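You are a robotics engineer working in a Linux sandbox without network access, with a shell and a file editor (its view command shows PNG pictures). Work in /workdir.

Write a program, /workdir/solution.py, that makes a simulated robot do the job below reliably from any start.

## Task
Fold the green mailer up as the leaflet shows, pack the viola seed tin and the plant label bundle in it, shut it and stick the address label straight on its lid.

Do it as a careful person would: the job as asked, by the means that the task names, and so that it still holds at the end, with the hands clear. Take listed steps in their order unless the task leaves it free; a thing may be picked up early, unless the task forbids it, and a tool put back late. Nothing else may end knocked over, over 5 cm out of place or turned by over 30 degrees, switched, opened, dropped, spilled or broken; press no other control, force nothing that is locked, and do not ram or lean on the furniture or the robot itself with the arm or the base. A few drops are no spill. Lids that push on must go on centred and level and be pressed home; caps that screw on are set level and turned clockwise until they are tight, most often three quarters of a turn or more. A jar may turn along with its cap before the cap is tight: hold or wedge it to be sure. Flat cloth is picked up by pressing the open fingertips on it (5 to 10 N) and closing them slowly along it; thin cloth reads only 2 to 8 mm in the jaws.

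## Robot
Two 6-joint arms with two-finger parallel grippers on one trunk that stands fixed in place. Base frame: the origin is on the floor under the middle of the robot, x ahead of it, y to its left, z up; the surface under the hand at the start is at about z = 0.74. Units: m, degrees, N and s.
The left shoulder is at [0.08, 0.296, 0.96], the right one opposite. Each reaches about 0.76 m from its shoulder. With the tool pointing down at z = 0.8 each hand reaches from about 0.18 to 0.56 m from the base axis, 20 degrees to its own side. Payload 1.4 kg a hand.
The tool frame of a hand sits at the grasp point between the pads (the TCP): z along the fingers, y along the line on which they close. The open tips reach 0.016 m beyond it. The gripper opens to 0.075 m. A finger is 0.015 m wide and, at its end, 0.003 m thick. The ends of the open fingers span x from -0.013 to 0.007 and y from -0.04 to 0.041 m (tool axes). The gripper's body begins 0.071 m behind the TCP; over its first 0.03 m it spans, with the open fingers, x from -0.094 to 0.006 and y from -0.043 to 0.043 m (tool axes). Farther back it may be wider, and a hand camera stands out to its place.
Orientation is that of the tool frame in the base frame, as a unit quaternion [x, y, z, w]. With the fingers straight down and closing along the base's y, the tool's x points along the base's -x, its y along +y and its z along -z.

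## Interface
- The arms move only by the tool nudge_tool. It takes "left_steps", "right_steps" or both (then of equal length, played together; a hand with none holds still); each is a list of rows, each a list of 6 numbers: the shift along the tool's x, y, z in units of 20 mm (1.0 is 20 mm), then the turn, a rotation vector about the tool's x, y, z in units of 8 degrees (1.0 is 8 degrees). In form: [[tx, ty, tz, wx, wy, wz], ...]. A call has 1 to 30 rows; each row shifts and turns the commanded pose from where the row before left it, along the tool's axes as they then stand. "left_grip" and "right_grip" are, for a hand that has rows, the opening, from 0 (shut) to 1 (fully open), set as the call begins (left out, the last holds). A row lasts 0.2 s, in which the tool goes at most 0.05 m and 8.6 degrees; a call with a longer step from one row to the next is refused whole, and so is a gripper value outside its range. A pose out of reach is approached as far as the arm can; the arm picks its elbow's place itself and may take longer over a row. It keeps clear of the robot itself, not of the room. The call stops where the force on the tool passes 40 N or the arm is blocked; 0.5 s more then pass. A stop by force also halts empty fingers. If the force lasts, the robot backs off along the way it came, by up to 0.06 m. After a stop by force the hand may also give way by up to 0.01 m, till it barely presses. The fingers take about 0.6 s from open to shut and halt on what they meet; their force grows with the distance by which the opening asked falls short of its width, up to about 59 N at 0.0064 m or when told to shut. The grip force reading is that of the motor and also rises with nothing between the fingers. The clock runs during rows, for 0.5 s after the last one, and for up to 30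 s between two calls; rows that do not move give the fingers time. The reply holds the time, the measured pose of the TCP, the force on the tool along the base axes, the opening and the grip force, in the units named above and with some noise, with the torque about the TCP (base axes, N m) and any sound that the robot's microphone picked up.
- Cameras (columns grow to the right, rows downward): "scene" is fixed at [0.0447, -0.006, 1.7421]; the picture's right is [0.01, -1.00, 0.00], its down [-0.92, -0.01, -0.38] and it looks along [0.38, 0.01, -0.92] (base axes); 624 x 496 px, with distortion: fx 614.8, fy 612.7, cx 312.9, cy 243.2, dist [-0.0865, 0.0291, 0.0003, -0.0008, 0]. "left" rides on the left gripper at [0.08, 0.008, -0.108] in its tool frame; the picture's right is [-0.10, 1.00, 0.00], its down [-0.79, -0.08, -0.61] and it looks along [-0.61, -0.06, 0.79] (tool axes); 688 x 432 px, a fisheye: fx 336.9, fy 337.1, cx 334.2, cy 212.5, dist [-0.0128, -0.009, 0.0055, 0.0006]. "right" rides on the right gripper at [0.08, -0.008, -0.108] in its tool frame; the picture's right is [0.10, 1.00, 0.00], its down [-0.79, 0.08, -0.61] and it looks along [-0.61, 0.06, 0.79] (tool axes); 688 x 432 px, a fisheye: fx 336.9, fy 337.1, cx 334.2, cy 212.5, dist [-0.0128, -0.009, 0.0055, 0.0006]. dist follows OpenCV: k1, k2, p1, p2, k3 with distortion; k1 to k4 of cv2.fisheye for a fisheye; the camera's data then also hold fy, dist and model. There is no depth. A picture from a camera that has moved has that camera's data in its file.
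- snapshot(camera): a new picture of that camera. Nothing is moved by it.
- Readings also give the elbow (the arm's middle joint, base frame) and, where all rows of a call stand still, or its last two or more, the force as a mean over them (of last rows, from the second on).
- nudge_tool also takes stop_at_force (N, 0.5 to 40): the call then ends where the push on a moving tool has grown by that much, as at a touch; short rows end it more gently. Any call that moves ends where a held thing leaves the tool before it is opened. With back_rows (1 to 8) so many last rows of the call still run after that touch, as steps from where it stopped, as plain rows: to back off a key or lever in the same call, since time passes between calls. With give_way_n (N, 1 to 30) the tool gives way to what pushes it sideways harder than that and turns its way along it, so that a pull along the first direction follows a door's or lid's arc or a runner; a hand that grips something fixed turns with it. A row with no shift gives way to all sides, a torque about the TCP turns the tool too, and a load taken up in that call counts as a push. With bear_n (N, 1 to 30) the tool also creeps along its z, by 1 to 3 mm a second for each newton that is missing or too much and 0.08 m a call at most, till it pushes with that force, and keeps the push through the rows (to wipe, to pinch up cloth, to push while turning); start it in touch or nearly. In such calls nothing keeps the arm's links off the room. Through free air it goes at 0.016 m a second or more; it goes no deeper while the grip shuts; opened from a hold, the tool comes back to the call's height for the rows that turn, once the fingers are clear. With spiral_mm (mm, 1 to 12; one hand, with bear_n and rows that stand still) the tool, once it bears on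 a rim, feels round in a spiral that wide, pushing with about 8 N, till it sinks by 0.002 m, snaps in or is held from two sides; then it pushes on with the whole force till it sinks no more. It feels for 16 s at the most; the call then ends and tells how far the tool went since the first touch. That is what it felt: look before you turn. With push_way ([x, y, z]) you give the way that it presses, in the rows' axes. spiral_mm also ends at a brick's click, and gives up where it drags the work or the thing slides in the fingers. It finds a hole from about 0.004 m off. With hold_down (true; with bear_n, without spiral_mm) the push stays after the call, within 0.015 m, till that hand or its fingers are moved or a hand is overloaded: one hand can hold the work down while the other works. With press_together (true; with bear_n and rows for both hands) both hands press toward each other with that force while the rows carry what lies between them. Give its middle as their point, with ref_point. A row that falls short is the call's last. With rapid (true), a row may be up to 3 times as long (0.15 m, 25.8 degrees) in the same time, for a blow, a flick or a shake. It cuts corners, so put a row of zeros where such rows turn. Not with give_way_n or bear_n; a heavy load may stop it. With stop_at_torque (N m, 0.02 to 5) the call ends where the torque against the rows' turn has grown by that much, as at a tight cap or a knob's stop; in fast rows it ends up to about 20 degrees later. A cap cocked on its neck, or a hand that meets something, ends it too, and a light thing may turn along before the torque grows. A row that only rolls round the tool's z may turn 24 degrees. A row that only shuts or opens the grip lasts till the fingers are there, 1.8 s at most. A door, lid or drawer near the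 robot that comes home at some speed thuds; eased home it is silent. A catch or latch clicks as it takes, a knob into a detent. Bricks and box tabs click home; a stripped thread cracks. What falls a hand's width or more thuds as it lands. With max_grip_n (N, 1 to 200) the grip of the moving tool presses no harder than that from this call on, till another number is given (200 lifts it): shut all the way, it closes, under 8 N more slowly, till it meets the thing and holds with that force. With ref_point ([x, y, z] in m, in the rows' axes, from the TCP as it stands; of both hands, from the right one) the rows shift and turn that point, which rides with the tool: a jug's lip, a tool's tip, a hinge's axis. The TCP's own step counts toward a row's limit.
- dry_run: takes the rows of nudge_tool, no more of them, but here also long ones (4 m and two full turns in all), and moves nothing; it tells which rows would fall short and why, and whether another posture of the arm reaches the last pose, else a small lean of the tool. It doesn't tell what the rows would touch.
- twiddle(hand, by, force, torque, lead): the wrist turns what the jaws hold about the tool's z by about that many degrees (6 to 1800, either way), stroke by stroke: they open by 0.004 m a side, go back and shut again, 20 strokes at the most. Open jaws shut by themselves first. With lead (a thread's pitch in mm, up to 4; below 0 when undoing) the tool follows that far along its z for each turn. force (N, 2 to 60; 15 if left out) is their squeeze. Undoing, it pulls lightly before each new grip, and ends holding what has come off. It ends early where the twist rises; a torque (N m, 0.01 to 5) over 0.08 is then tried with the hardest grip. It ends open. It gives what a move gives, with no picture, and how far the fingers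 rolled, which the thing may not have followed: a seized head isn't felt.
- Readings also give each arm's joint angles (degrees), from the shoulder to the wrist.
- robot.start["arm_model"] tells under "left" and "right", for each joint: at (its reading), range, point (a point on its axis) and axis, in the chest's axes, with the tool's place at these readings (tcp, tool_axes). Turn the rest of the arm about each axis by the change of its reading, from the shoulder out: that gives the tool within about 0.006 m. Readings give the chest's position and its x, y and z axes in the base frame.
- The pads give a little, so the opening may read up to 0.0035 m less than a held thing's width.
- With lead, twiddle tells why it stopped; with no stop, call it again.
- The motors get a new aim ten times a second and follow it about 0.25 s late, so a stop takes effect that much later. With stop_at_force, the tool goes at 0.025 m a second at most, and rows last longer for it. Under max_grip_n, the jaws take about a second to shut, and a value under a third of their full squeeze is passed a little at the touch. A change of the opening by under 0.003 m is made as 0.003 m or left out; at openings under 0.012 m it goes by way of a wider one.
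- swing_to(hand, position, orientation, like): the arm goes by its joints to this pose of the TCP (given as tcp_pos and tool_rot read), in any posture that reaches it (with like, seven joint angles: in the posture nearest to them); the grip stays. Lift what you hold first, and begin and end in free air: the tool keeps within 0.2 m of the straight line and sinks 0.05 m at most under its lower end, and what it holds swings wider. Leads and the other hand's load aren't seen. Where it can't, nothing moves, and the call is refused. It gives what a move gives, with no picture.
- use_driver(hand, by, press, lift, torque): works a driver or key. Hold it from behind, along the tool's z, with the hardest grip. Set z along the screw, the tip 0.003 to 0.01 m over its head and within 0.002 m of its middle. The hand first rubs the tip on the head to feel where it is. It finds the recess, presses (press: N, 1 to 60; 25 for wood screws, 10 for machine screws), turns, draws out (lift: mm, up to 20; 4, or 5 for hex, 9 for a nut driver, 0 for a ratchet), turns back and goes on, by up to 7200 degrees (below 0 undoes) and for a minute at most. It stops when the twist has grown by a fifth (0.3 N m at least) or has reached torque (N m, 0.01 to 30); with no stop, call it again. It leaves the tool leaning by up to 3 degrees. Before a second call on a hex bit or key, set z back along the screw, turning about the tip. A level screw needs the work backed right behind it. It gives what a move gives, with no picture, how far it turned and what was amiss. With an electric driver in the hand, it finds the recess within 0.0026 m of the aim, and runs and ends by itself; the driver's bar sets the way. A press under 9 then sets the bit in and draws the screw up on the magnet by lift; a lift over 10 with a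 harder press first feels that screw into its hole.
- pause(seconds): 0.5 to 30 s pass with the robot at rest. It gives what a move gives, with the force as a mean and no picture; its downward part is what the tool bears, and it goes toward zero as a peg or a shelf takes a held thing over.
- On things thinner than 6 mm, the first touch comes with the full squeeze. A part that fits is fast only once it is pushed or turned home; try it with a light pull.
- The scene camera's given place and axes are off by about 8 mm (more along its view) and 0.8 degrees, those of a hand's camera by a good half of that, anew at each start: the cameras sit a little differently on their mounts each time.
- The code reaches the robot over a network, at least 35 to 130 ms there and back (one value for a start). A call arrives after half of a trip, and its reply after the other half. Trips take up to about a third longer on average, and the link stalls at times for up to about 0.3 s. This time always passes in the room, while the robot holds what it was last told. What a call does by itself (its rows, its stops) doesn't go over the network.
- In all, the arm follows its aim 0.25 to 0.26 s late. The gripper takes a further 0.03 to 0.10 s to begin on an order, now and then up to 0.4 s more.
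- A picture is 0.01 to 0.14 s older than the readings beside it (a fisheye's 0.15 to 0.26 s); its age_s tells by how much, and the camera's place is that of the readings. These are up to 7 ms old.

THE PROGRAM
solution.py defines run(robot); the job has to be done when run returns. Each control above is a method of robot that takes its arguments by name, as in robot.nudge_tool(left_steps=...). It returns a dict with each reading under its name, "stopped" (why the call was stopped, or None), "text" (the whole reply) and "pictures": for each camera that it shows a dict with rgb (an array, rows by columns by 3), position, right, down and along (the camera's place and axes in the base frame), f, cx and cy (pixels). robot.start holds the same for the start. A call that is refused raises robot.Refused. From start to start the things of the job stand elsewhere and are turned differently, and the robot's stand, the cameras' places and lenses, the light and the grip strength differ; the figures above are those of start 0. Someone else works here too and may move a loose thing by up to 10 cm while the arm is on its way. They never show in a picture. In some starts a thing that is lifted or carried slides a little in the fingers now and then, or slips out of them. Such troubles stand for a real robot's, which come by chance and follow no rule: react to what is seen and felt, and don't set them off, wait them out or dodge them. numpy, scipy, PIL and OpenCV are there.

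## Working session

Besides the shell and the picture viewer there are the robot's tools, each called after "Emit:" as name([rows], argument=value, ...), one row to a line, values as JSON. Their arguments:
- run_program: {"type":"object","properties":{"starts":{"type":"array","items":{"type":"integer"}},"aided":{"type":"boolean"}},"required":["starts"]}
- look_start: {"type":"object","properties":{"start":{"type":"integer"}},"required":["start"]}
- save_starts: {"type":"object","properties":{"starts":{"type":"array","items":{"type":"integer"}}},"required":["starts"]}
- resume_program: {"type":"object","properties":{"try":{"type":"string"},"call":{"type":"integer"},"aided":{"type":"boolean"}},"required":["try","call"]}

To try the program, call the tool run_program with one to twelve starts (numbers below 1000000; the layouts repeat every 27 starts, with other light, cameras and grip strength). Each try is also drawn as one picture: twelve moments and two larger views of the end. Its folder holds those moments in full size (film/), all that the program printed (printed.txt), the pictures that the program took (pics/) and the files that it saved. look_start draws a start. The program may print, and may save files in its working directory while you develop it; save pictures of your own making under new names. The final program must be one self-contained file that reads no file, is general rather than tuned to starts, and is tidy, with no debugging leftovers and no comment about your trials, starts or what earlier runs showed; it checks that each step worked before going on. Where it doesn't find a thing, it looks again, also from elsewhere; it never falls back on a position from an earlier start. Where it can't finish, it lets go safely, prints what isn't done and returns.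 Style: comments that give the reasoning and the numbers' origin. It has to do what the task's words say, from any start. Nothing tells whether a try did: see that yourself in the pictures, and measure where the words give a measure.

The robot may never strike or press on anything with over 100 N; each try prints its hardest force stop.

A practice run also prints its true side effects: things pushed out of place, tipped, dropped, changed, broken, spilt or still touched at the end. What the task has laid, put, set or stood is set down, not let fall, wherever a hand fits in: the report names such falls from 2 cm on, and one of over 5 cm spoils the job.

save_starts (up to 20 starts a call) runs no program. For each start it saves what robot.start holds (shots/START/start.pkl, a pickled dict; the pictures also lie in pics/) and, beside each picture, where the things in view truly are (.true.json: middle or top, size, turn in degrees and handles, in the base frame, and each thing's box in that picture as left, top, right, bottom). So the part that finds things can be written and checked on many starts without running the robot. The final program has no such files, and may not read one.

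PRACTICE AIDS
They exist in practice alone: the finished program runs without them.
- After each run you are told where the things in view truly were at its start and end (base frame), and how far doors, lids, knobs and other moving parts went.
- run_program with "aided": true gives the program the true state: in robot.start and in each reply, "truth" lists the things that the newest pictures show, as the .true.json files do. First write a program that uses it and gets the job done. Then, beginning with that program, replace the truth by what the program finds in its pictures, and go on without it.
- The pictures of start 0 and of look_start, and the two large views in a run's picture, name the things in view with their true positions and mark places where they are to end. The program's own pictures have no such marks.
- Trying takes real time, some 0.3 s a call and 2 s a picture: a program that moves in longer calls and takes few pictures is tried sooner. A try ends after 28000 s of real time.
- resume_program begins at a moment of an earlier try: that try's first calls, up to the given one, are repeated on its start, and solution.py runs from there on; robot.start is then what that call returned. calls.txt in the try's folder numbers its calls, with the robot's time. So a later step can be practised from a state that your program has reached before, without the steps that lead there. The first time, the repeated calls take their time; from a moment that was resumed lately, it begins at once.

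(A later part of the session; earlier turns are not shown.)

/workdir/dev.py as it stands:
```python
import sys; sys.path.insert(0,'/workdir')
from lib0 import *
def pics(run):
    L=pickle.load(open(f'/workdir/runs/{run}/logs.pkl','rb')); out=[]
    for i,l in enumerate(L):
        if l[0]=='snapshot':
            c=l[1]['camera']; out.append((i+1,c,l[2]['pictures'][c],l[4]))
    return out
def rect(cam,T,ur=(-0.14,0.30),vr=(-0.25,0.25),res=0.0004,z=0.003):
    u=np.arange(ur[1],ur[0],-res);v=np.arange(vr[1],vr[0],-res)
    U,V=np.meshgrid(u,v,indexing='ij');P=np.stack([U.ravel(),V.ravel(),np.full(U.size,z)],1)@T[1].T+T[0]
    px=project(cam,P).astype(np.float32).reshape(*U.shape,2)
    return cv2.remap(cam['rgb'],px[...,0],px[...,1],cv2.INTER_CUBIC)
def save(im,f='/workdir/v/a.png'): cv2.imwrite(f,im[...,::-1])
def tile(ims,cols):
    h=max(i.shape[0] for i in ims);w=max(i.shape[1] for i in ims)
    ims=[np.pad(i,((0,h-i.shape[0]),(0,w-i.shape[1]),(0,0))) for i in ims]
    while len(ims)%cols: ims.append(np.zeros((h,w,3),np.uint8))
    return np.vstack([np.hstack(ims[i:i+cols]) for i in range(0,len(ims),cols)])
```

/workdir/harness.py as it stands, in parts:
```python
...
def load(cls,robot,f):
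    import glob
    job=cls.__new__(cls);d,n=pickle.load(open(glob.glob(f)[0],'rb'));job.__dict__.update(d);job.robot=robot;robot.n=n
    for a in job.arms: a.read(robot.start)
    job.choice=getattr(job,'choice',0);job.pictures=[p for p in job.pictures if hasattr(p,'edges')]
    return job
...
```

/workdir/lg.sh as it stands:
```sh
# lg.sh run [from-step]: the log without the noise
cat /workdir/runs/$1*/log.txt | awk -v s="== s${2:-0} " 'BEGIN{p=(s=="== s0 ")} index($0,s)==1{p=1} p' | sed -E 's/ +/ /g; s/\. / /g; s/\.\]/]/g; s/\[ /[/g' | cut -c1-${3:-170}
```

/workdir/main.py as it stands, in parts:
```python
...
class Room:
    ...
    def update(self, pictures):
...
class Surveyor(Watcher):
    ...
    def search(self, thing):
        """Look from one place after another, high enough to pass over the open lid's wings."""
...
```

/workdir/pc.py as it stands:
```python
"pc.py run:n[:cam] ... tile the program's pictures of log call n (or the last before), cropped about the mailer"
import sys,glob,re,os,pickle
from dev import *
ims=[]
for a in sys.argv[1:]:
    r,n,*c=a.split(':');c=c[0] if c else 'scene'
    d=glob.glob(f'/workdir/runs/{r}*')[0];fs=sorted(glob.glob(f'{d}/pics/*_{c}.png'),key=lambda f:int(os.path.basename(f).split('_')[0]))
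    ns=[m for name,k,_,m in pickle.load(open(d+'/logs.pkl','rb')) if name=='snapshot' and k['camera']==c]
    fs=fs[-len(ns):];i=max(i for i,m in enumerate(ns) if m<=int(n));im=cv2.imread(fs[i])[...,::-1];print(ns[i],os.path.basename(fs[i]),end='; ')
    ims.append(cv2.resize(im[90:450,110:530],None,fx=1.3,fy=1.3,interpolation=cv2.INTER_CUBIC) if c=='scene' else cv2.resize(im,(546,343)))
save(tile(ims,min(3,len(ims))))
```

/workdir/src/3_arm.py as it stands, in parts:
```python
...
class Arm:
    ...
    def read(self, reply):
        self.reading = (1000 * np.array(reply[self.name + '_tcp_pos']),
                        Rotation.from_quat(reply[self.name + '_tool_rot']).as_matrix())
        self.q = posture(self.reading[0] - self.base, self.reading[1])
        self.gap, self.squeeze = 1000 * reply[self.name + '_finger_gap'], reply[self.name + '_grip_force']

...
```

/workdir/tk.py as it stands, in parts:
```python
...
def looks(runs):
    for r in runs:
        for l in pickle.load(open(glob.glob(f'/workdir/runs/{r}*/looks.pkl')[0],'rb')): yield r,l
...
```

```bash
cd /workdir; cat > w6.py <<'E'
"wing angles before the shut, and the lid at the marks"
import pickle,glob,re,sys
for r in sys.argv[1:]:
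  for d in sorted(glob.glob(f'/workdir/runs/{r}*')):
    t=open(d+'/log.txt').read();m=re.search(r'== s13 .*? call (\d+)',t)
    if not m: continue
    n=int(m.group(1));L=[l for l in pickle.load(open(d+'/looks.pkl','rb'))]
    an={};got=None
    for l in L:
        if l['n']<=n+0:
            an.update({k:l['true'][1][k] for k in l['known']});got=l['got'][1]
    s=t[m.end():].split('== s14')[0];lid=0;out=[]
    for ln in s.split('\n'):
        x=re.search(r' l=(-?\d+)',ln)
        if x and 'LOOK' not in ln: lid=x.group(1)
        y=re.match(r'\d+ +(43|fork|60|in) ',ln)
        if y and len(out)<4: out.append(lid)
    print(d.split('/')[-1],' '.join(f'{k}={an.get(k,-1):.0f}({got[k]:.0f})' for k in('wing','wing_r','tuck','lid')),'|',*out,'TROUBLE'*('TROUBLE' in s))
E
python w6.py 121 133 141; sh lg.sh 141_start420 11 170 | sed '/^== s13/,$d'; sh lg.sh 141_start424 11 170 | sed '/^== s13/,$d'
```

```text
121_start318 wing=87(89) wing_r=89(88) tuck=72(72) lid=-1(-1) | 24 37 57 76 
121_start319 wing=88(90) wing_r=88(89) tuck=68(70) lid=-1(-2) | 24 36 56 77 
121_start320 wing=85(87) wing_r=87(88) tuck=55(57) lid=-1(-3) | 25 38 53 74 
121_start321 wing=84(85) wing_r=90(92) tuck=70(78) lid=4(3) | 24 27 32 71 
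121_start322 wing=88(90) wing_r=88(88) tuck=64(65) lid=-1(-0) | 25 37 56 76 
121_start323 wing=88(89) wing_r=86(86) tuck=55(55) lid=5(5) | 25 34 53 75 
121_start324 wing=88(89) wing_r=89(90) tuck=0(78) lid=2(1) | 27 38 54 77 
121_start325 wing=82(86) wing_r=89(90) tuck=70(79) lid=3(1) | 25 25 25 61 
121_start326 wing=86(92) wing_r=91(92) tuck=75(82) lid=0(0) | 22 31 51 73 
121_start327 wing=88(90) wing_r=92(93) tuck=71(75) lid=2(1) | 22 32 50 73 
133_start410 wing=84(87) wing_r=95(97) tuck=68(71) lid=4(0) | 21 26 49 74 
133_start411 wing=88(90) wing_r=84(87) tuck=73(82) lid=-1(-1) | 23 29 39 74 
133_start412 wing=86(87) wing_r=86(87) tuck=72(79) lid=2(-1) | 20 29 42 71 
133_start413 wing=88(89) wing_r=83(84) tuck=57(58) lid=2(-2) | 27 27 27 70 
133_start414 wing=87(89) wing_r=86(86) tuck=70(76) lid=-1(-1) | 22 32 49 74 
133_start415 wing=88(89) wing_r=86(86) tuck=59(59) lid=-1(-0) | 23 33 52 74 
133_start416 wing=83(85) wing_r=94(95) tuck=68(78) lid=0(0) | 25 25 25 64 
141_start417 wing=85(87) wing_r=86(87) tuck=72(81) lid=1(-1) | 20 36 52 75 
141_start419 wing=87(90) wing_r=84(85) tuck=69(71) lid=-2(-2) | 24 29 29 71 
141_start420 wing=78(81) wing_r=90(92) tuck=69(73) lid=5(1) | 20 23 26 26 TROUBLE
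141_start421 wing=85(88) wing_r=87(86) tuck=65(65) lid=-5(-0) | 20 31 49 72 
141_start422 wing=86(87) wing_r=88(90) tuck=69(70) lid=2(-1) | 28 38 56 78 
141_start423 wing=87(89) wing_r=84(87) tuck=69(73) lid=-1(-0) | 21 29 52 75 
141_start424 wing=76(77) wing_r=89(93) tuck=69(76) lid=0(1) | 18 23 23 30 TROUBLE
== s11 fold the left wing call 612 clock 1174.8 MB 477
 plan [367 -17 -2] Rchest=4
 plan -> [390 45 4]
617 pinched fw=89 liw=90 lwt=90 tf=74 | d [1 -2] -1 L[-13 90 31][2 0 1]g8.8
625 LOOK [388 44 4] fw=92 lwt=82 liw=98 ERR tf=77(69)
629 pinched fw=89 liw=90 riw=100 lwt=89 | d [-1 5] 0 R[-12 86 31][3 -4 1]g8.8
632 LOOK [389 50 4] fw=92 lwt=82 liw=98
636 pinched llw=-2 liw=90 lwt=89 | d [-0 -1] -1 L[53 101 118][0 -1 1]g2.2 R[-16 92 27][0 -3 -3]g8.8
638 top llw=66 l=-1 tf=69 | d [-0 -1] -1 L[36 89 121][3 -2 3]g2.2 R[-16 93 26][0 -3 -4]g8.8
644 LOOK [391 50 4] l=3 tf=73 llw=28 lwt=82 liw=98
647 wing llw=146 liw=91 l=-6 lwt=89 tf=69 | d [-2 -1] 0 L[36 51 122][8 -1 7]g0.0 R[-17 93 26][1 -3 -4]g8.8
655 LOOK [392 48 3] l=-1 llw=88 lwt=82 liw=98
== s12 fold the right wing call 655 clock 1266.5 MB 477
659 pinched liw=91 lwt=89 | d [-1 -1] 0 L[-13 89 29][2 0 -1]g8.8
662 LOOK [399 43 4] lwt=82 liw=98
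666 pinched liw=91 rlw=2 lwt=89 | d [-1 0] 0 L[-16 91 28][4 -3 -2]g8.8 R[57 101 119][1 -1 1]g2.2
668 top llw=83 rlw=65 | d [-2 -1] -1 L[-16 91 26][3 -4 -4]g8.8 R[37 91 120][4 0 2]g2.2
674 LOOK [398 42 3] bw=86 l=6 tf=72 llw=88 rlw=37 lwt=82 liw=98 ERR llw=88(82)
677 wing llw=81 liw=91 rlw=153 lwt=89 tf=69 | d [1 -1] 1 L[-17 91 26][4 -5 -4]g8.8 R[39 51 123][8 -1 8]g0.0
685 LOOK [398 41 3] bw=90 l=1 tf=73 rlw=92 lwt=82 liw=98
== s11 fold the left wing call 520 clock 1015.6 MB 477
524 pinched lwt=76 riw=91 rwt=90 | d [0 4] -1 R[-14 88 31][1 -1 1]g8.9
527 LOOK [387 24 -1] lwt=82 rwt=82 riw=98
531 pinched lwt=76 riw=91 rwt=90 llw=-2 liw=103 | d [0 1] 0 L[53 105 114][0 3 -4]g2.4 R[-17 92 28][-2 -1 -2]g8.9
533 top l=-1 llw=65 | d [1 2] 0 L[35 91 115][2 1 -3]g2.2 R[-17 91 28][-2 -1 -2]g8.9
539 LOOK [389 26 -1] l=3 llw=26 lwt=82 rwt=82 liw=98 riw=98
542 wing lwt=76 l=-5 riw=90 rwt=91 llw=144 tf=69 liw=103 | d [-0 1] 0 L[36 54 117][8 2 3]g0.0 R[-18 92 28][-2 -2 -2]g8.9
550 LOOK [387 26 -1] l=-1 tf=78 llw=85 lwt=82 rwt=82 liw=98 riw=98 ERR tf=78(69)
== s12 fold the right wing call 550 clock 1087.8 MB 477
554 pinched lwt=76 riw=90 rwt=90 liw=104 | d [-0 2] 0 L[-15 91 30][0 2 0]g8.7
557 LOOK [394 24 -1] tf=72 lwt=82 rwt=82 liw=98 riw=98
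561 pinched lwt=76 riw=90 rlw=3 rwt=90 liw=104 | d [-1 1] 0 L[-20 92 28][2 1 -2]g8.9 R[57 103 117][0 1 -1]g2.2
563 top rlw=65 llw=81 | d [-2 0] -1 L[-20 92 27][2 1 -3]g8.9 R[37 92 118][4 1 0]g2.2
569 LOOK [394 23 -2] bw=86 l=5 rlw=37 lwt=82 rwt=82 liw=98 riw=98
572 wing lwt=76 rlw=152 rwt=90 llw=78 tf=69 liw=104 | d [0 -0] 1 L[-21 91 27][3 0 -3]g8.7 R[39 51 121][6 -1 7]g0.0
580 LOOK [393 23 -1] bw=89 l=1 tf=76 rlw=93 lwt=82 rwt=82 liw=98 ERR tf=76(69)
```

```bash
cd /workdir; python pc.py 141_start420:688 141_start420:695 141_start420:697 141_start424:583 141_start424:590 141_start424:592; sed -n '/^PANELS\|^# .*mailer/,/^def /p' src/1_base.py | head -70
```

```text
688 712_scene.png; 695 719_scene.png; 697 721_scene.png; 583 608_scene.png; 590 615_scene.png; 592 617_scene.png; # ---------------------------------------------------------------------------- the mailer

THICKNESS = 2.8
FLOOR_U, FLOOR_V = 53.5, 93.3  # the creases round the floor
LID_U, TUCK_U = 114.2, 218.2  # where lid and tuck flap begin
EAR_V, WING_V = 90.0, 81.7  # where ears and lid wings begin
INNER_V, RIM_V = 161.2, 219.0  # where the inner side wall begins and ends

Panel = namedtuple('Panel', 'parent crease outward outline')


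def build_panels():
PANELS = build_panels()
NAMES = list(PANELS)
CREASES = NAMES[1:]


def lineage(name):
```

View /workdir/v/a.png

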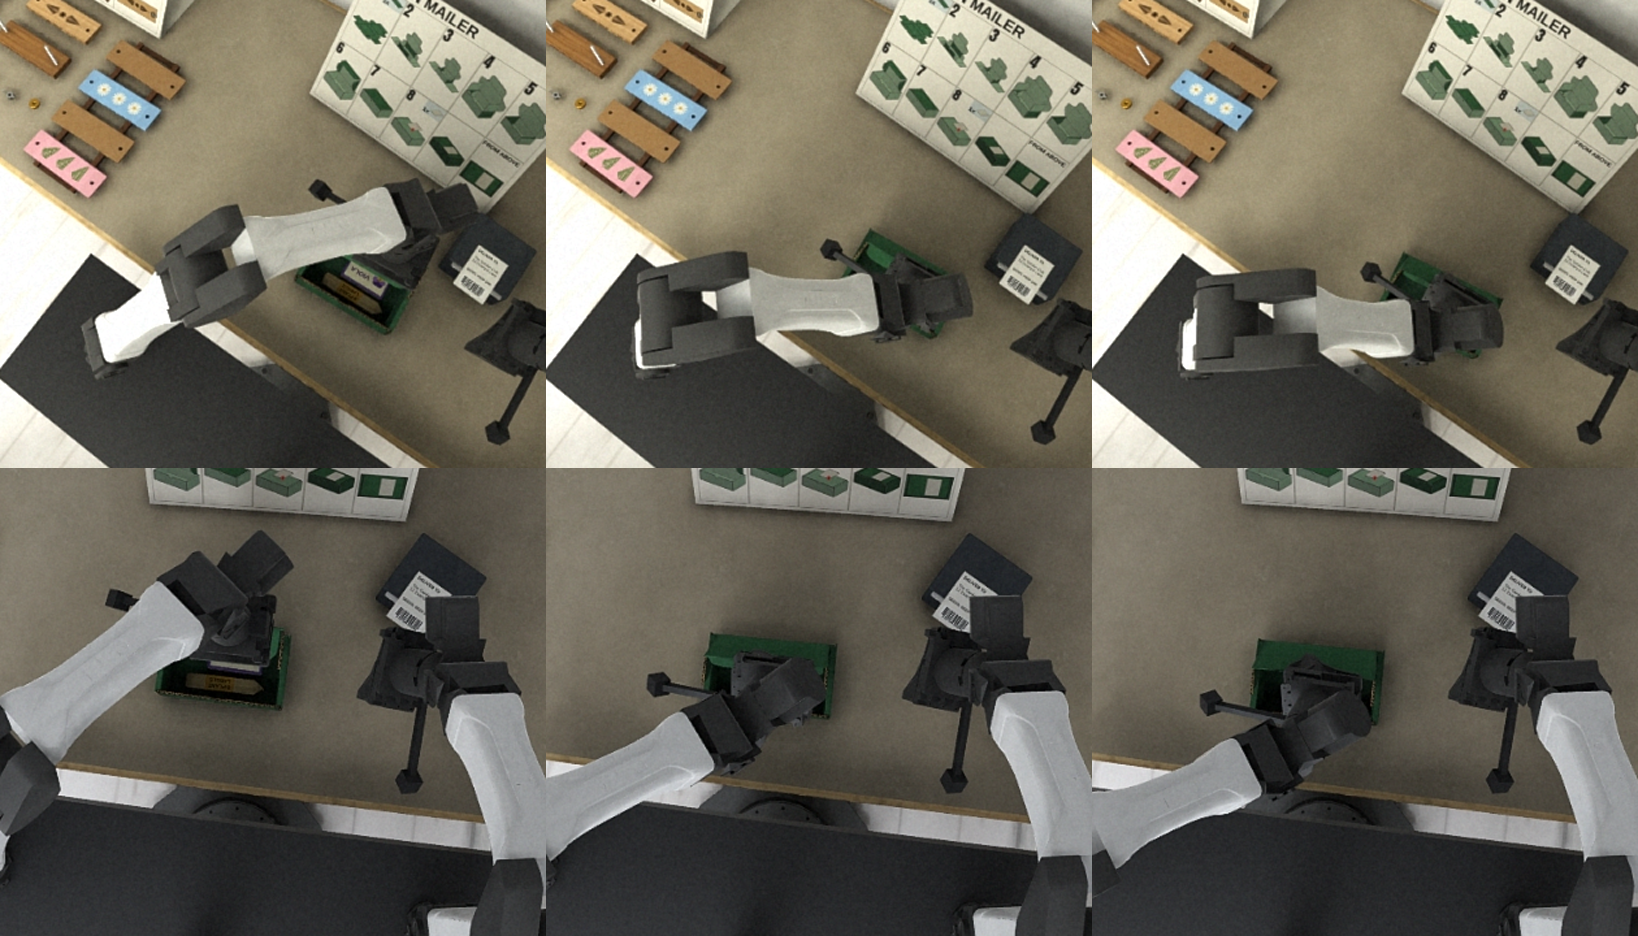

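```bash
cd /workdir; grep -n "def hold_side" -A26 src/7_fold.py | cut -d- -f2-; grep -n "def grip_wing" -A14 src/7_fold.py | cut -d- -f2-; sed -n '/^def build_panels/,/^PANELS/p' src/1_base.py | grep -n "wing\|tuck\|lid"; sed -n '/    def fold_wing/,/    def tuck_in/p' src/8_pack.py | tail -n +14; python pc.py 141_start424:554 141_start424:563 141_start424:572 141_start420:659 141_start420:668 141_start420:677
```

```text
74:    def hold_side(self, arm):
        self.grip_side(arm)
        self.go(arm, To(push=-14 * Z))
        self.look()

    def leave_side(self, arm):
        point = self.at(arm)
        self.go(arm, To(point + 3 * Z, push=0, rows=3))
        self.go(arm, To(rows=2), To(vec(point[0] - 30, point[1], 95)), gap=30)
        self.ready(arm)

    def slide(self, arm, pose):
        """Move the tray by a side wall."""
        self.stand_by([self.other(arm)], READY._replace(point=READY.point + norm(pose[:2] - self.mailer.pose[:2]) * Y))
        self.grip_side(arm)
        point, turn = arm.local(arm.true_pose(arm.q), self.mailer.frame, TIP)
        self.mailer = Mailer(pose, self.mailer.angles)
        self.go(arm, To(point + 2 * Z, turn), stride=15, still=1)
        self.leave_side(arm)
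        self.ready(self.other(arm))
        self.look()

    def drag(self, grip, lean, pose):
        """Slide the blank under a fingertip on each side. It trails, so the hands go a little farther."""
        (origin, axes), goal = self.mailer.frame, flat_frame(*pose)
        ends = {arm: arm.mirror @ axes.T @ (goal[0] + goal[1] @ arm.mirror @ grip - origin) for arm in self.arms}
        rows = 4 + int(max(norm(end - grip) for end in ends.values()) / 12)
194:    def grip_wing(self, arm, squeeze=22):
        now = self.angles(arm)
        self.grip_raised(arm, self.on_wing(now['back'], slant=0, lid=now['lid']), squeeze, 41, 75, spot('wing', 175, 118, **now))
        return now['back']

    def lift_back_wall(self, arm):
        """By the lid's wing, which is a long lever: 3.3 N there yields the wall's crease."""
        helper, wall = self.other(arm), self.angles(arm)['back']
        if wall > 35:
            return
        if wall < 8 and self.edge_height(arm, 'wing', 178, 133.7) < 14:
            self.pin(helper, 150, 40, leaning(15, -25, -90), 18, gap=30, via=[To(vec(60, 100, 90))])
            self.prise_up(arm, 'wing', 178, 133.7, 15, dict(wing=1), 77, 13, 4)
        self.pin(helper, 5, 45, leaning(22, -8, -90), 17, gap=0)
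        if wall < 8:
10:        'lid': Panel('back', LID_U * X, X, whole((TUCK_U, WING_V), (LID_U, WING_V))),
11:        'tuck': Panel('lid', TUCK_U * X, X, whole((272.4, 58), (267, 72), (254, 77), (TUCK_U, 77))),
17:        'wing': ('lid', WING_V, [(117, WING_V), (210.5, WING_V), (192.5, 133.7), (160, 133.7),
        # The finger is 20 mm wide at its end, and the lid's lean is only known to 5 degrees.
        start, clear = behind(10, 0, 26), behind(80, 0, 20).point
        self.go(arm, To(vec(10, 200, 150), start.turn), To(start.point + vec(3, 45, 30)), start, gap=0, still=1)
        self.expect(arm, wing=92)
        self.go(arm, *[behind(a) for a in np.linspace(25, farthest, 13)], still=1)
        self.mark('wing')
        self.wait(15)
        self.go(arm, *[behind(a, (a - 85) / (farthest - 85)) for a in np.linspace(farthest, 85, 5)], To(clear, push=0),
                To(clear + vec(-10, 70, 30)), READY)
        self.leave_side(self.other(arm))
        self.confirm(arm, wing=80)

    def tuck_in(self, arm):
554 579_scene.png; 563 588_scene.png; 572 597_scene.png; 659 683_scene.png; 668 692_scene.png; 677 701_scene.png; 
```

View /workdir/v/a.png

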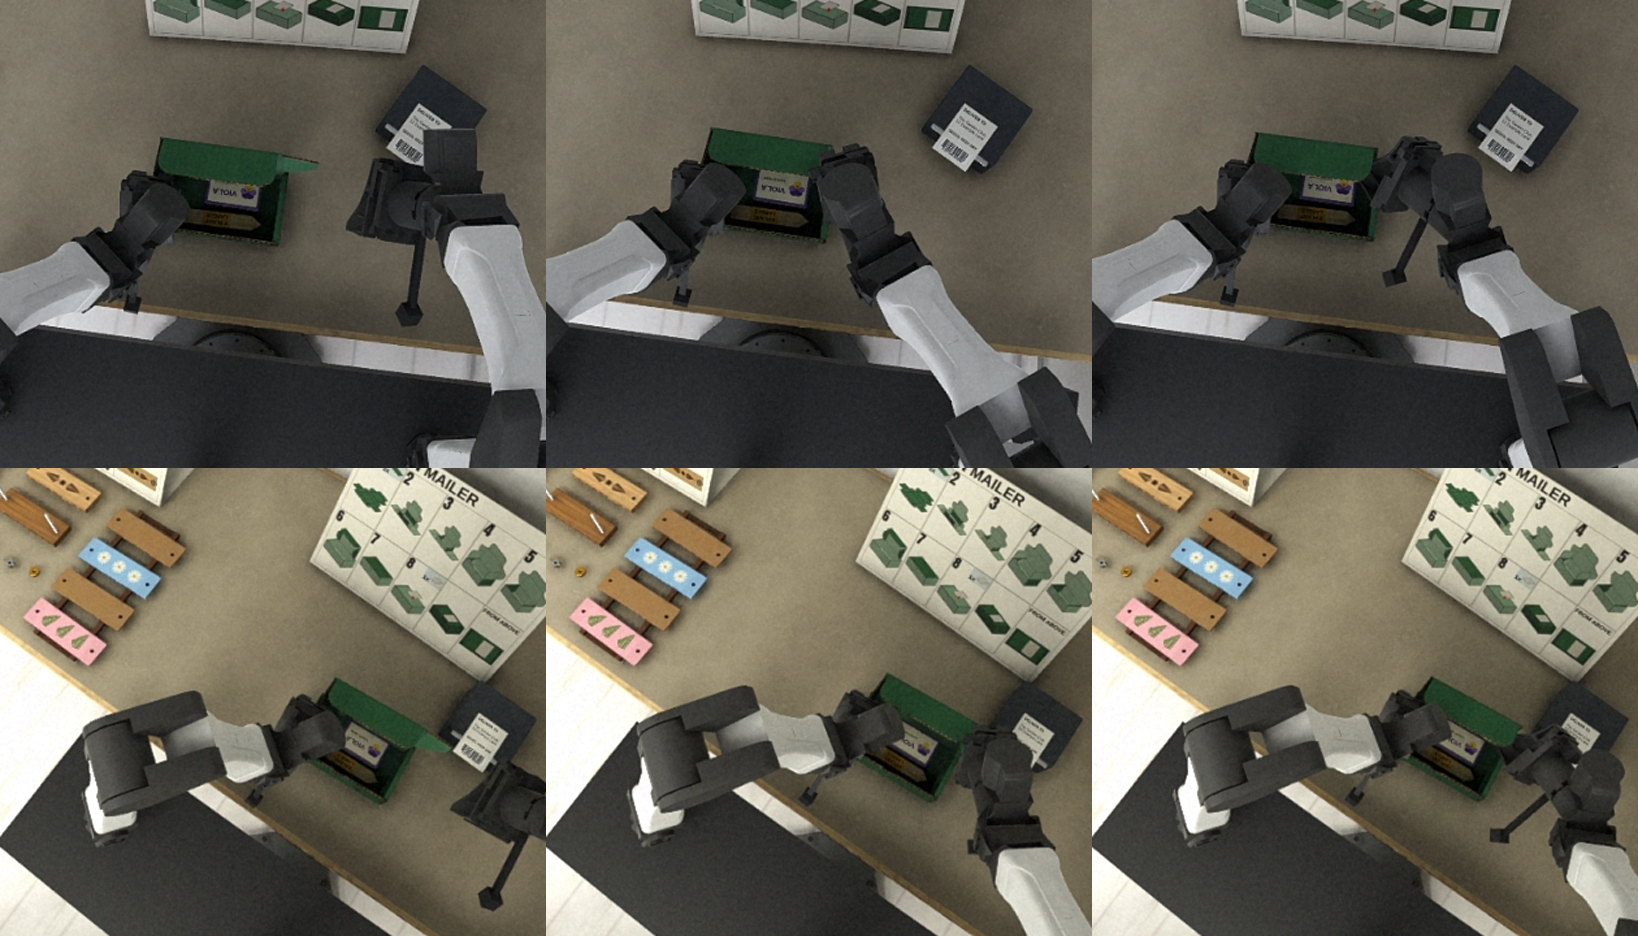

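```bash
cd /workdir; grep -n "def grip_side" -A14 src/7_fold.py | cut -d- -f2-; cat > w7.py <<'E'
import pickle,glob,re,sys
for r in sys.argv[1:]:
  for d in sorted(glob.glob(f'/workdir/runs/{r}*')):
    t=open(d+'/log.txt').read();m=re.search(r'== s11 .*? call (\d+)',t);e=re.search(r'== s13 .*? call (\d+)',t)
    if not e: continue
    a,b=int(m.group(1)) if m else 0,int(e.group(1));clock=0;S={'left':[],'right':[]};t0={}
    for name,k,r,n in pickle.load(open(d+'/logs.pkl','rb')):
        clock=r.get('clock',clock)
        if a<=n<=b and name=='snapshot' and k['camera']=='scene':
            for x in r['truth']:
                for s in S:
                    if x['name']==f'green mailer {s} lid wing':
                        if x['now']>120: t0[s]=clock
                        if s in t0: S[s].append(f"{x['now']:.0f}@{clock-t0[s]:.0f}")
    print(d.split('/')[-1],' '.join(S['left']),'|',' '.join(S['right']))
E
python w7.py 141 133_start41[0-3]
```

```text
68:    def grip_side(self, arm):
        """Pinch a finished side wall, which is 9 mm thick."""
        self.go(arm, To(SIDE_HOLD.point + vec(-40, 0, 70), SIDE_HOLD.turn), gap=36, stride=30)
        self.go(arm, To(SIDE_HOLD.point + vec(-10, 0, 30)), SIDE_HOLD, stride=12, still=1)
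        self.pinch(arm, 40, between=(6, 13))

    def hold_side(self, arm):
        self.grip_side(arm)
        self.go(arm, To(push=-14 * Z))
        self.look()

    def leave_side(self, arm):
        point = self.at(arm)
        self.go(arm, To(point + 3 * Z, push=0, rows=3))
        self.go(arm, To(rows=2), To(vec(point[0] - 30, point[1], 95)), gap=30)
141_start417 144@0 85@26 85@34 85@35 85@43 85@47 85@63 85@70 85@95 | 147@0 86@25
141_start419 149@0 88@25 88@34 88@35 87@43 87@47 87@62 87@70 87@96 | 143@0 84@26
141_start420 146@0 86@26 86@34 86@36 86@43 83@48 82@63 81@70 78@96 | 153@0 90@25
141_start421 149@0 87@25 87@37 87@46 87@53 88@54 87@62 86@66 87@81 86@89 85@114 | 148@0 87@25
141_start422 146@0 86@26 86@35 86@37 86@44 86@49 86@64 86@72 86@98 | 149@0 88@26
141_start423 150@0 88@26 88@34 88@36 88@43 88@48 88@63 87@70 87@95 | 144@0 84@25
141_start424 144@0 84@26 84@35 84@36 84@44 81@49 79@64 78@72 76@97 | 152@0 89@26
133_start410 149@0 87@25 87@34 87@35 86@43 86@47 84@61 84@69 84@93 | 162@0 95@24
133_start411 150@0 88@26 88@34 88@36 88@44 88@48 88@63 88@71 88@95 | 144@0 84@25
133_start412 147@0 86@25 86@34 86@36 86@43 86@48 86@62 86@70 86@95 | 146@0 86@25
133_start413 150@0 89@25 89@37 88@45 88@53 88@54 88@62 88@67 88@82 88@114 | 142@0 83@25
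```

```bash
cd /workdir; sed -n 1,26p src/7_fold.py; sed -n 58,68p src/7_fold.py; grep -n "hold_side\|grip_side\|SIDE_HOLD" src/*.py | cut -c1-150; sed -n '/^def build_panels/,/^PANELS/p' src/1_base.py | sed -n 10,24p
```

```text
# ---------------------------------------------------------------------------- folding

PAD = vec(5, OPEN / 2, 16)  # the front corner of the outer finger's pad, with the jaws open
READY = To(vec(-20, 195, 120), leaning(10, -25))  # beside the mailer, with all of it in view
OVERLOOK = To(vec(-15, 180, 190), leaning(0, -25, -90))  # from there the front wall is not seen edge-on
SIDE_HOLD = To(vec(-15, 89.5, 30), leaning(40, 0))  # leaning well clear of the upright lid


def finger(offset):
    """The end of the finger that stands this far out along the closing line."""
    return vec(-3, offset, 16)


def jaws_on(panel, u, v, approach, flip=1, **angles):
    """Jaws on a panel's point, coming from a given direction."""
    return spot(panel, u, v, **angles), pointing(-unit(approach), -flip * facing(panel, **angles))


def flap_in_line(parent, approach, **angles):
    """The angle at which a side flap of that panel points along the approach."""
    return np.degrees(np.arctan2(approach @ facing(parent, **angles), approach[1]))


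class Holder(Surveyor):
    """Holding the mailer still, and shifting it."""

        self.go(arm, To(push=0), To(self.aimed_at(arm) + 24 * Z), *then)

    def hold_floor(self, arm, u=8, v=33, turn=leaning(34, -6), gap=41):
        """In over the side, between the ears, leaning away from the upright lid."""
        self.pin(arm, u, v, turn, 13, gap, via=[To(vec(-30, 150, 100), turn), To(vec(u - 28, v, 90))])

    def leave_floor(self, arm):
        self.unpin(arm, To(vec(-20, 45, 90)), To(vec(-25, 150, 105)))
        self.ready(arm)

    def grip_side(self, arm):
src/7_fold.py:6:SIDE_HOLD = To(vec(-15, 89.5, 30), leaning(40, 0))  # leaning well clear of the upright lid
src/7_fold.py:68:    def grip_side(self, arm):
src/7_fold.py:70:        self.go(arm, To(SIDE_HOLD.point + vec(-40, 0, 70), SIDE_HOLD.turn), gap=36, stride=30)
src/7_fold.py:71:        self.go(arm, To(SIDE_HOLD.point + vec(-10, 0, 30)), SIDE_HOLD, stride=12, still=1)
src/7_fold.py:74:    def hold_side(self, arm):
src/7_fold.py:75:        self.grip_side(arm)
src/7_fold.py:88:        self.grip_side(arm)
src/7_fold.py:473:            self.hold_side(helper)
src/8_pack.py:137:        self.hold_side(self.other(arm))
src/8_pack.py:179:        self.hold_side(self.other(arm))
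        'lid': Panel('back', LID_U * X, X, whole((TUCK_U, WING_V), (LID_U, WING_V))),
        'tuck': Panel('lid', TUCK_U * X, X, whole((272.4, 58), (267, 72), (254, 77), (TUCK_U, 77))),
    }
    ear = [(56, EAR_V), (111.5, EAR_V), (110, 114), (95.5, 138), (56, 138)]
    sides = {
        'front_ear': ('front', EAR_V, [(-u, v) for u, v in reversed(ear)]),
        'back_ear': ('back', EAR_V, ear),
        'wing': ('lid', WING_V, [(117, WING_V), (210.5, WING_V), (192.5, 133.7), (160, 133.7),
                                 (141.5, 120.5), (125, 103.5), (117.5, 90)]),
        'outer': ('floor', FLOOR_V, [(-54.7, FLOOR_V), (54.7, FLOOR_V), (54.7, 154.3), (-54.7, 154.3)]),
        'top': ('outer', 154.3, [(-50.3, 154.3), (50.3, 154.3), (50.3, INNER_V), (-50.3, INNER_V)]),
        'inner': ('top', INNER_V, [(-50.3, INNER_V), (50.3, INNER_V), (47.5, RIM_V), (-47.5, RIM_V)]),
    }
    for name, (parent, v, outline) in sides.items():
        panels[name] = Panel(parent, v * Y, Y, outline)
```

```bash
cd /workdir && ls && wc -l src/*.py && cat mk.sh fs.sh rs.sh lg.sh && cat final.py
```

```text
__pycache__
bl.py
bl2.py
box.py
br.sh
cal1.py
cal2.py
cal3.py
carve.pkl
carve.py
carve2.py
cl.py
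cmd.py
cmd_.py
d1.py
d2.py
dev.py
e1.py
ed.py
exp
final.py
fit0.py
fm.py
fr.py
fr2.py
fs.sh
g1.py
g10.py
g11.py
g12.py
g13.py
g14.py
g15.py
g16.py
g17.py
g18.py
g19.py
g2.py
g20.py
g21.py
g22.py
g23.py
g24.py
g25.py
g26.py
g27.py
g28.py
g29.py
g3.py
g4.py
g5.py
g6.py
g7.py
g8.py
g9.py
geo.py
geo2.py
hand.py
harness.py
ko.py
ko2.py
last.sh
lg.sh
lib0.py
lib1.py
m1.py
m2.py
m3.py
m4.py
m5.py
main.py
mk.sh
mont.py
old
pc.py
pics
pipe.py
pk.py
pl.py
pl2.py
pl3.py
pv.py
reh.py
rs.sh
runs
shots
show.py
sl.py
solution.py
src
start0
sv.py
sv1.py
sv2.py
sv3.py
sv4.py
sv5.py
t1.py
t2.py
t3.py
t4.py
t5.py
t6.py
tc.py
tk.py
tk1.py
tp.py
ts.py
tv.py
tv2.py
v
vu.py
w1.py
w2.py
w3.py
w4.py
w5.py
w6.py
w7.py
   190 src/1_base.py
   215 src/2_vision.py
   223 src/3_arm.py
   299 src/4_rig.py
    91 src/5_watch.py
   166 src/6_survey.py
   491 src/7_fold.py
   268 src/8_pack.py
   136 src/9_label.py
   258 src/A_job.py
  2337 total
cat /workdir/src/*.py > /workdir/main.py
# fs.sh [options]: set up solution.py for full dev runs
cat > /workdir/solution.py <<F
import sys;sys.path.insert(0,'/workdir')
from harness import *
def run(robot): full(robot,${1:-troubles=2})
F
# rs.sh run step until [troubles]: set up solution.py for a resume and print the call number
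cat > /workdir/solution.py <<F
import sys;sys.path.insert(0,'/workdir')
from harness import *
def run(robot): full(robot,('$1','s$2'),until=$3,troubles=${4:-2})
F
grep -h "^== s$2 " /workdir/runs/$1*/log.txt
# lg.sh run [from-step]: the log without the noise
cat /workdir/runs/$1*/log.txt | awk -v s="== s${2:-0} " 'BEGIN{p=(s=="== s0 ")} index($0,s)==1{p=1} p' | sed -E 's/ +/ /g; s/\. / /g; s/\.\]/]/g; s/\[ /[/g' | cut -c1-${3:-170}
"main.py without the development hooks -> solution.py"
import re,os,sys
os.system('sh /workdir/mk.sh')
s=open('/workdir/main.py').read()
s=re.sub(r'^ *self\.(mark|planned)\(.*\n','',s,flags=re.M)
for old,new in(("    def mark(self, tag):\n        pass\n\n",""),("    def planned(self, *_):\n        pass\n\n",""),("    def report(self, text):\n        print(text)\n\n",""),
  ("        self.lacks = np.maximum(lacks, 0)\n        return (self.lacks ** 2).sum(0)\n","        return (np.maximum(lacks, 0) ** 2).sum(0)\n")):
    assert s.count(old)==1,old;s=s.replace(old,new)
s=s.replace('self.report(','print(')
compile(s,'solution.py','exec')
open('/workdir/solution.py','w').write(s)
import ast,collections
names=collections.Counter(re.findall(r'[A-Za-z_]\w*',s))
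t=ast.parse(s)
defs=[n.name for n in ast.walk(t) if isinstance(n,(ast.FunctionDef,ast.ClassDef))]+[x.id for n in t.body if isinstance(n,ast.Assign) for x in ast.walk(n.targets[0]) if isinstance(x,ast.Name)]+[a.asname or a.name for n in t.body if isinstance(n,(ast.Import,ast.ImportFrom)) for a in n.names]
print(len(s.split('\n')),'lines; unused:',[d for d in defs if names[d]<2],'long:',[i+1 for i,l in enumerate(s.split('\n')) if len(l)>135])
```

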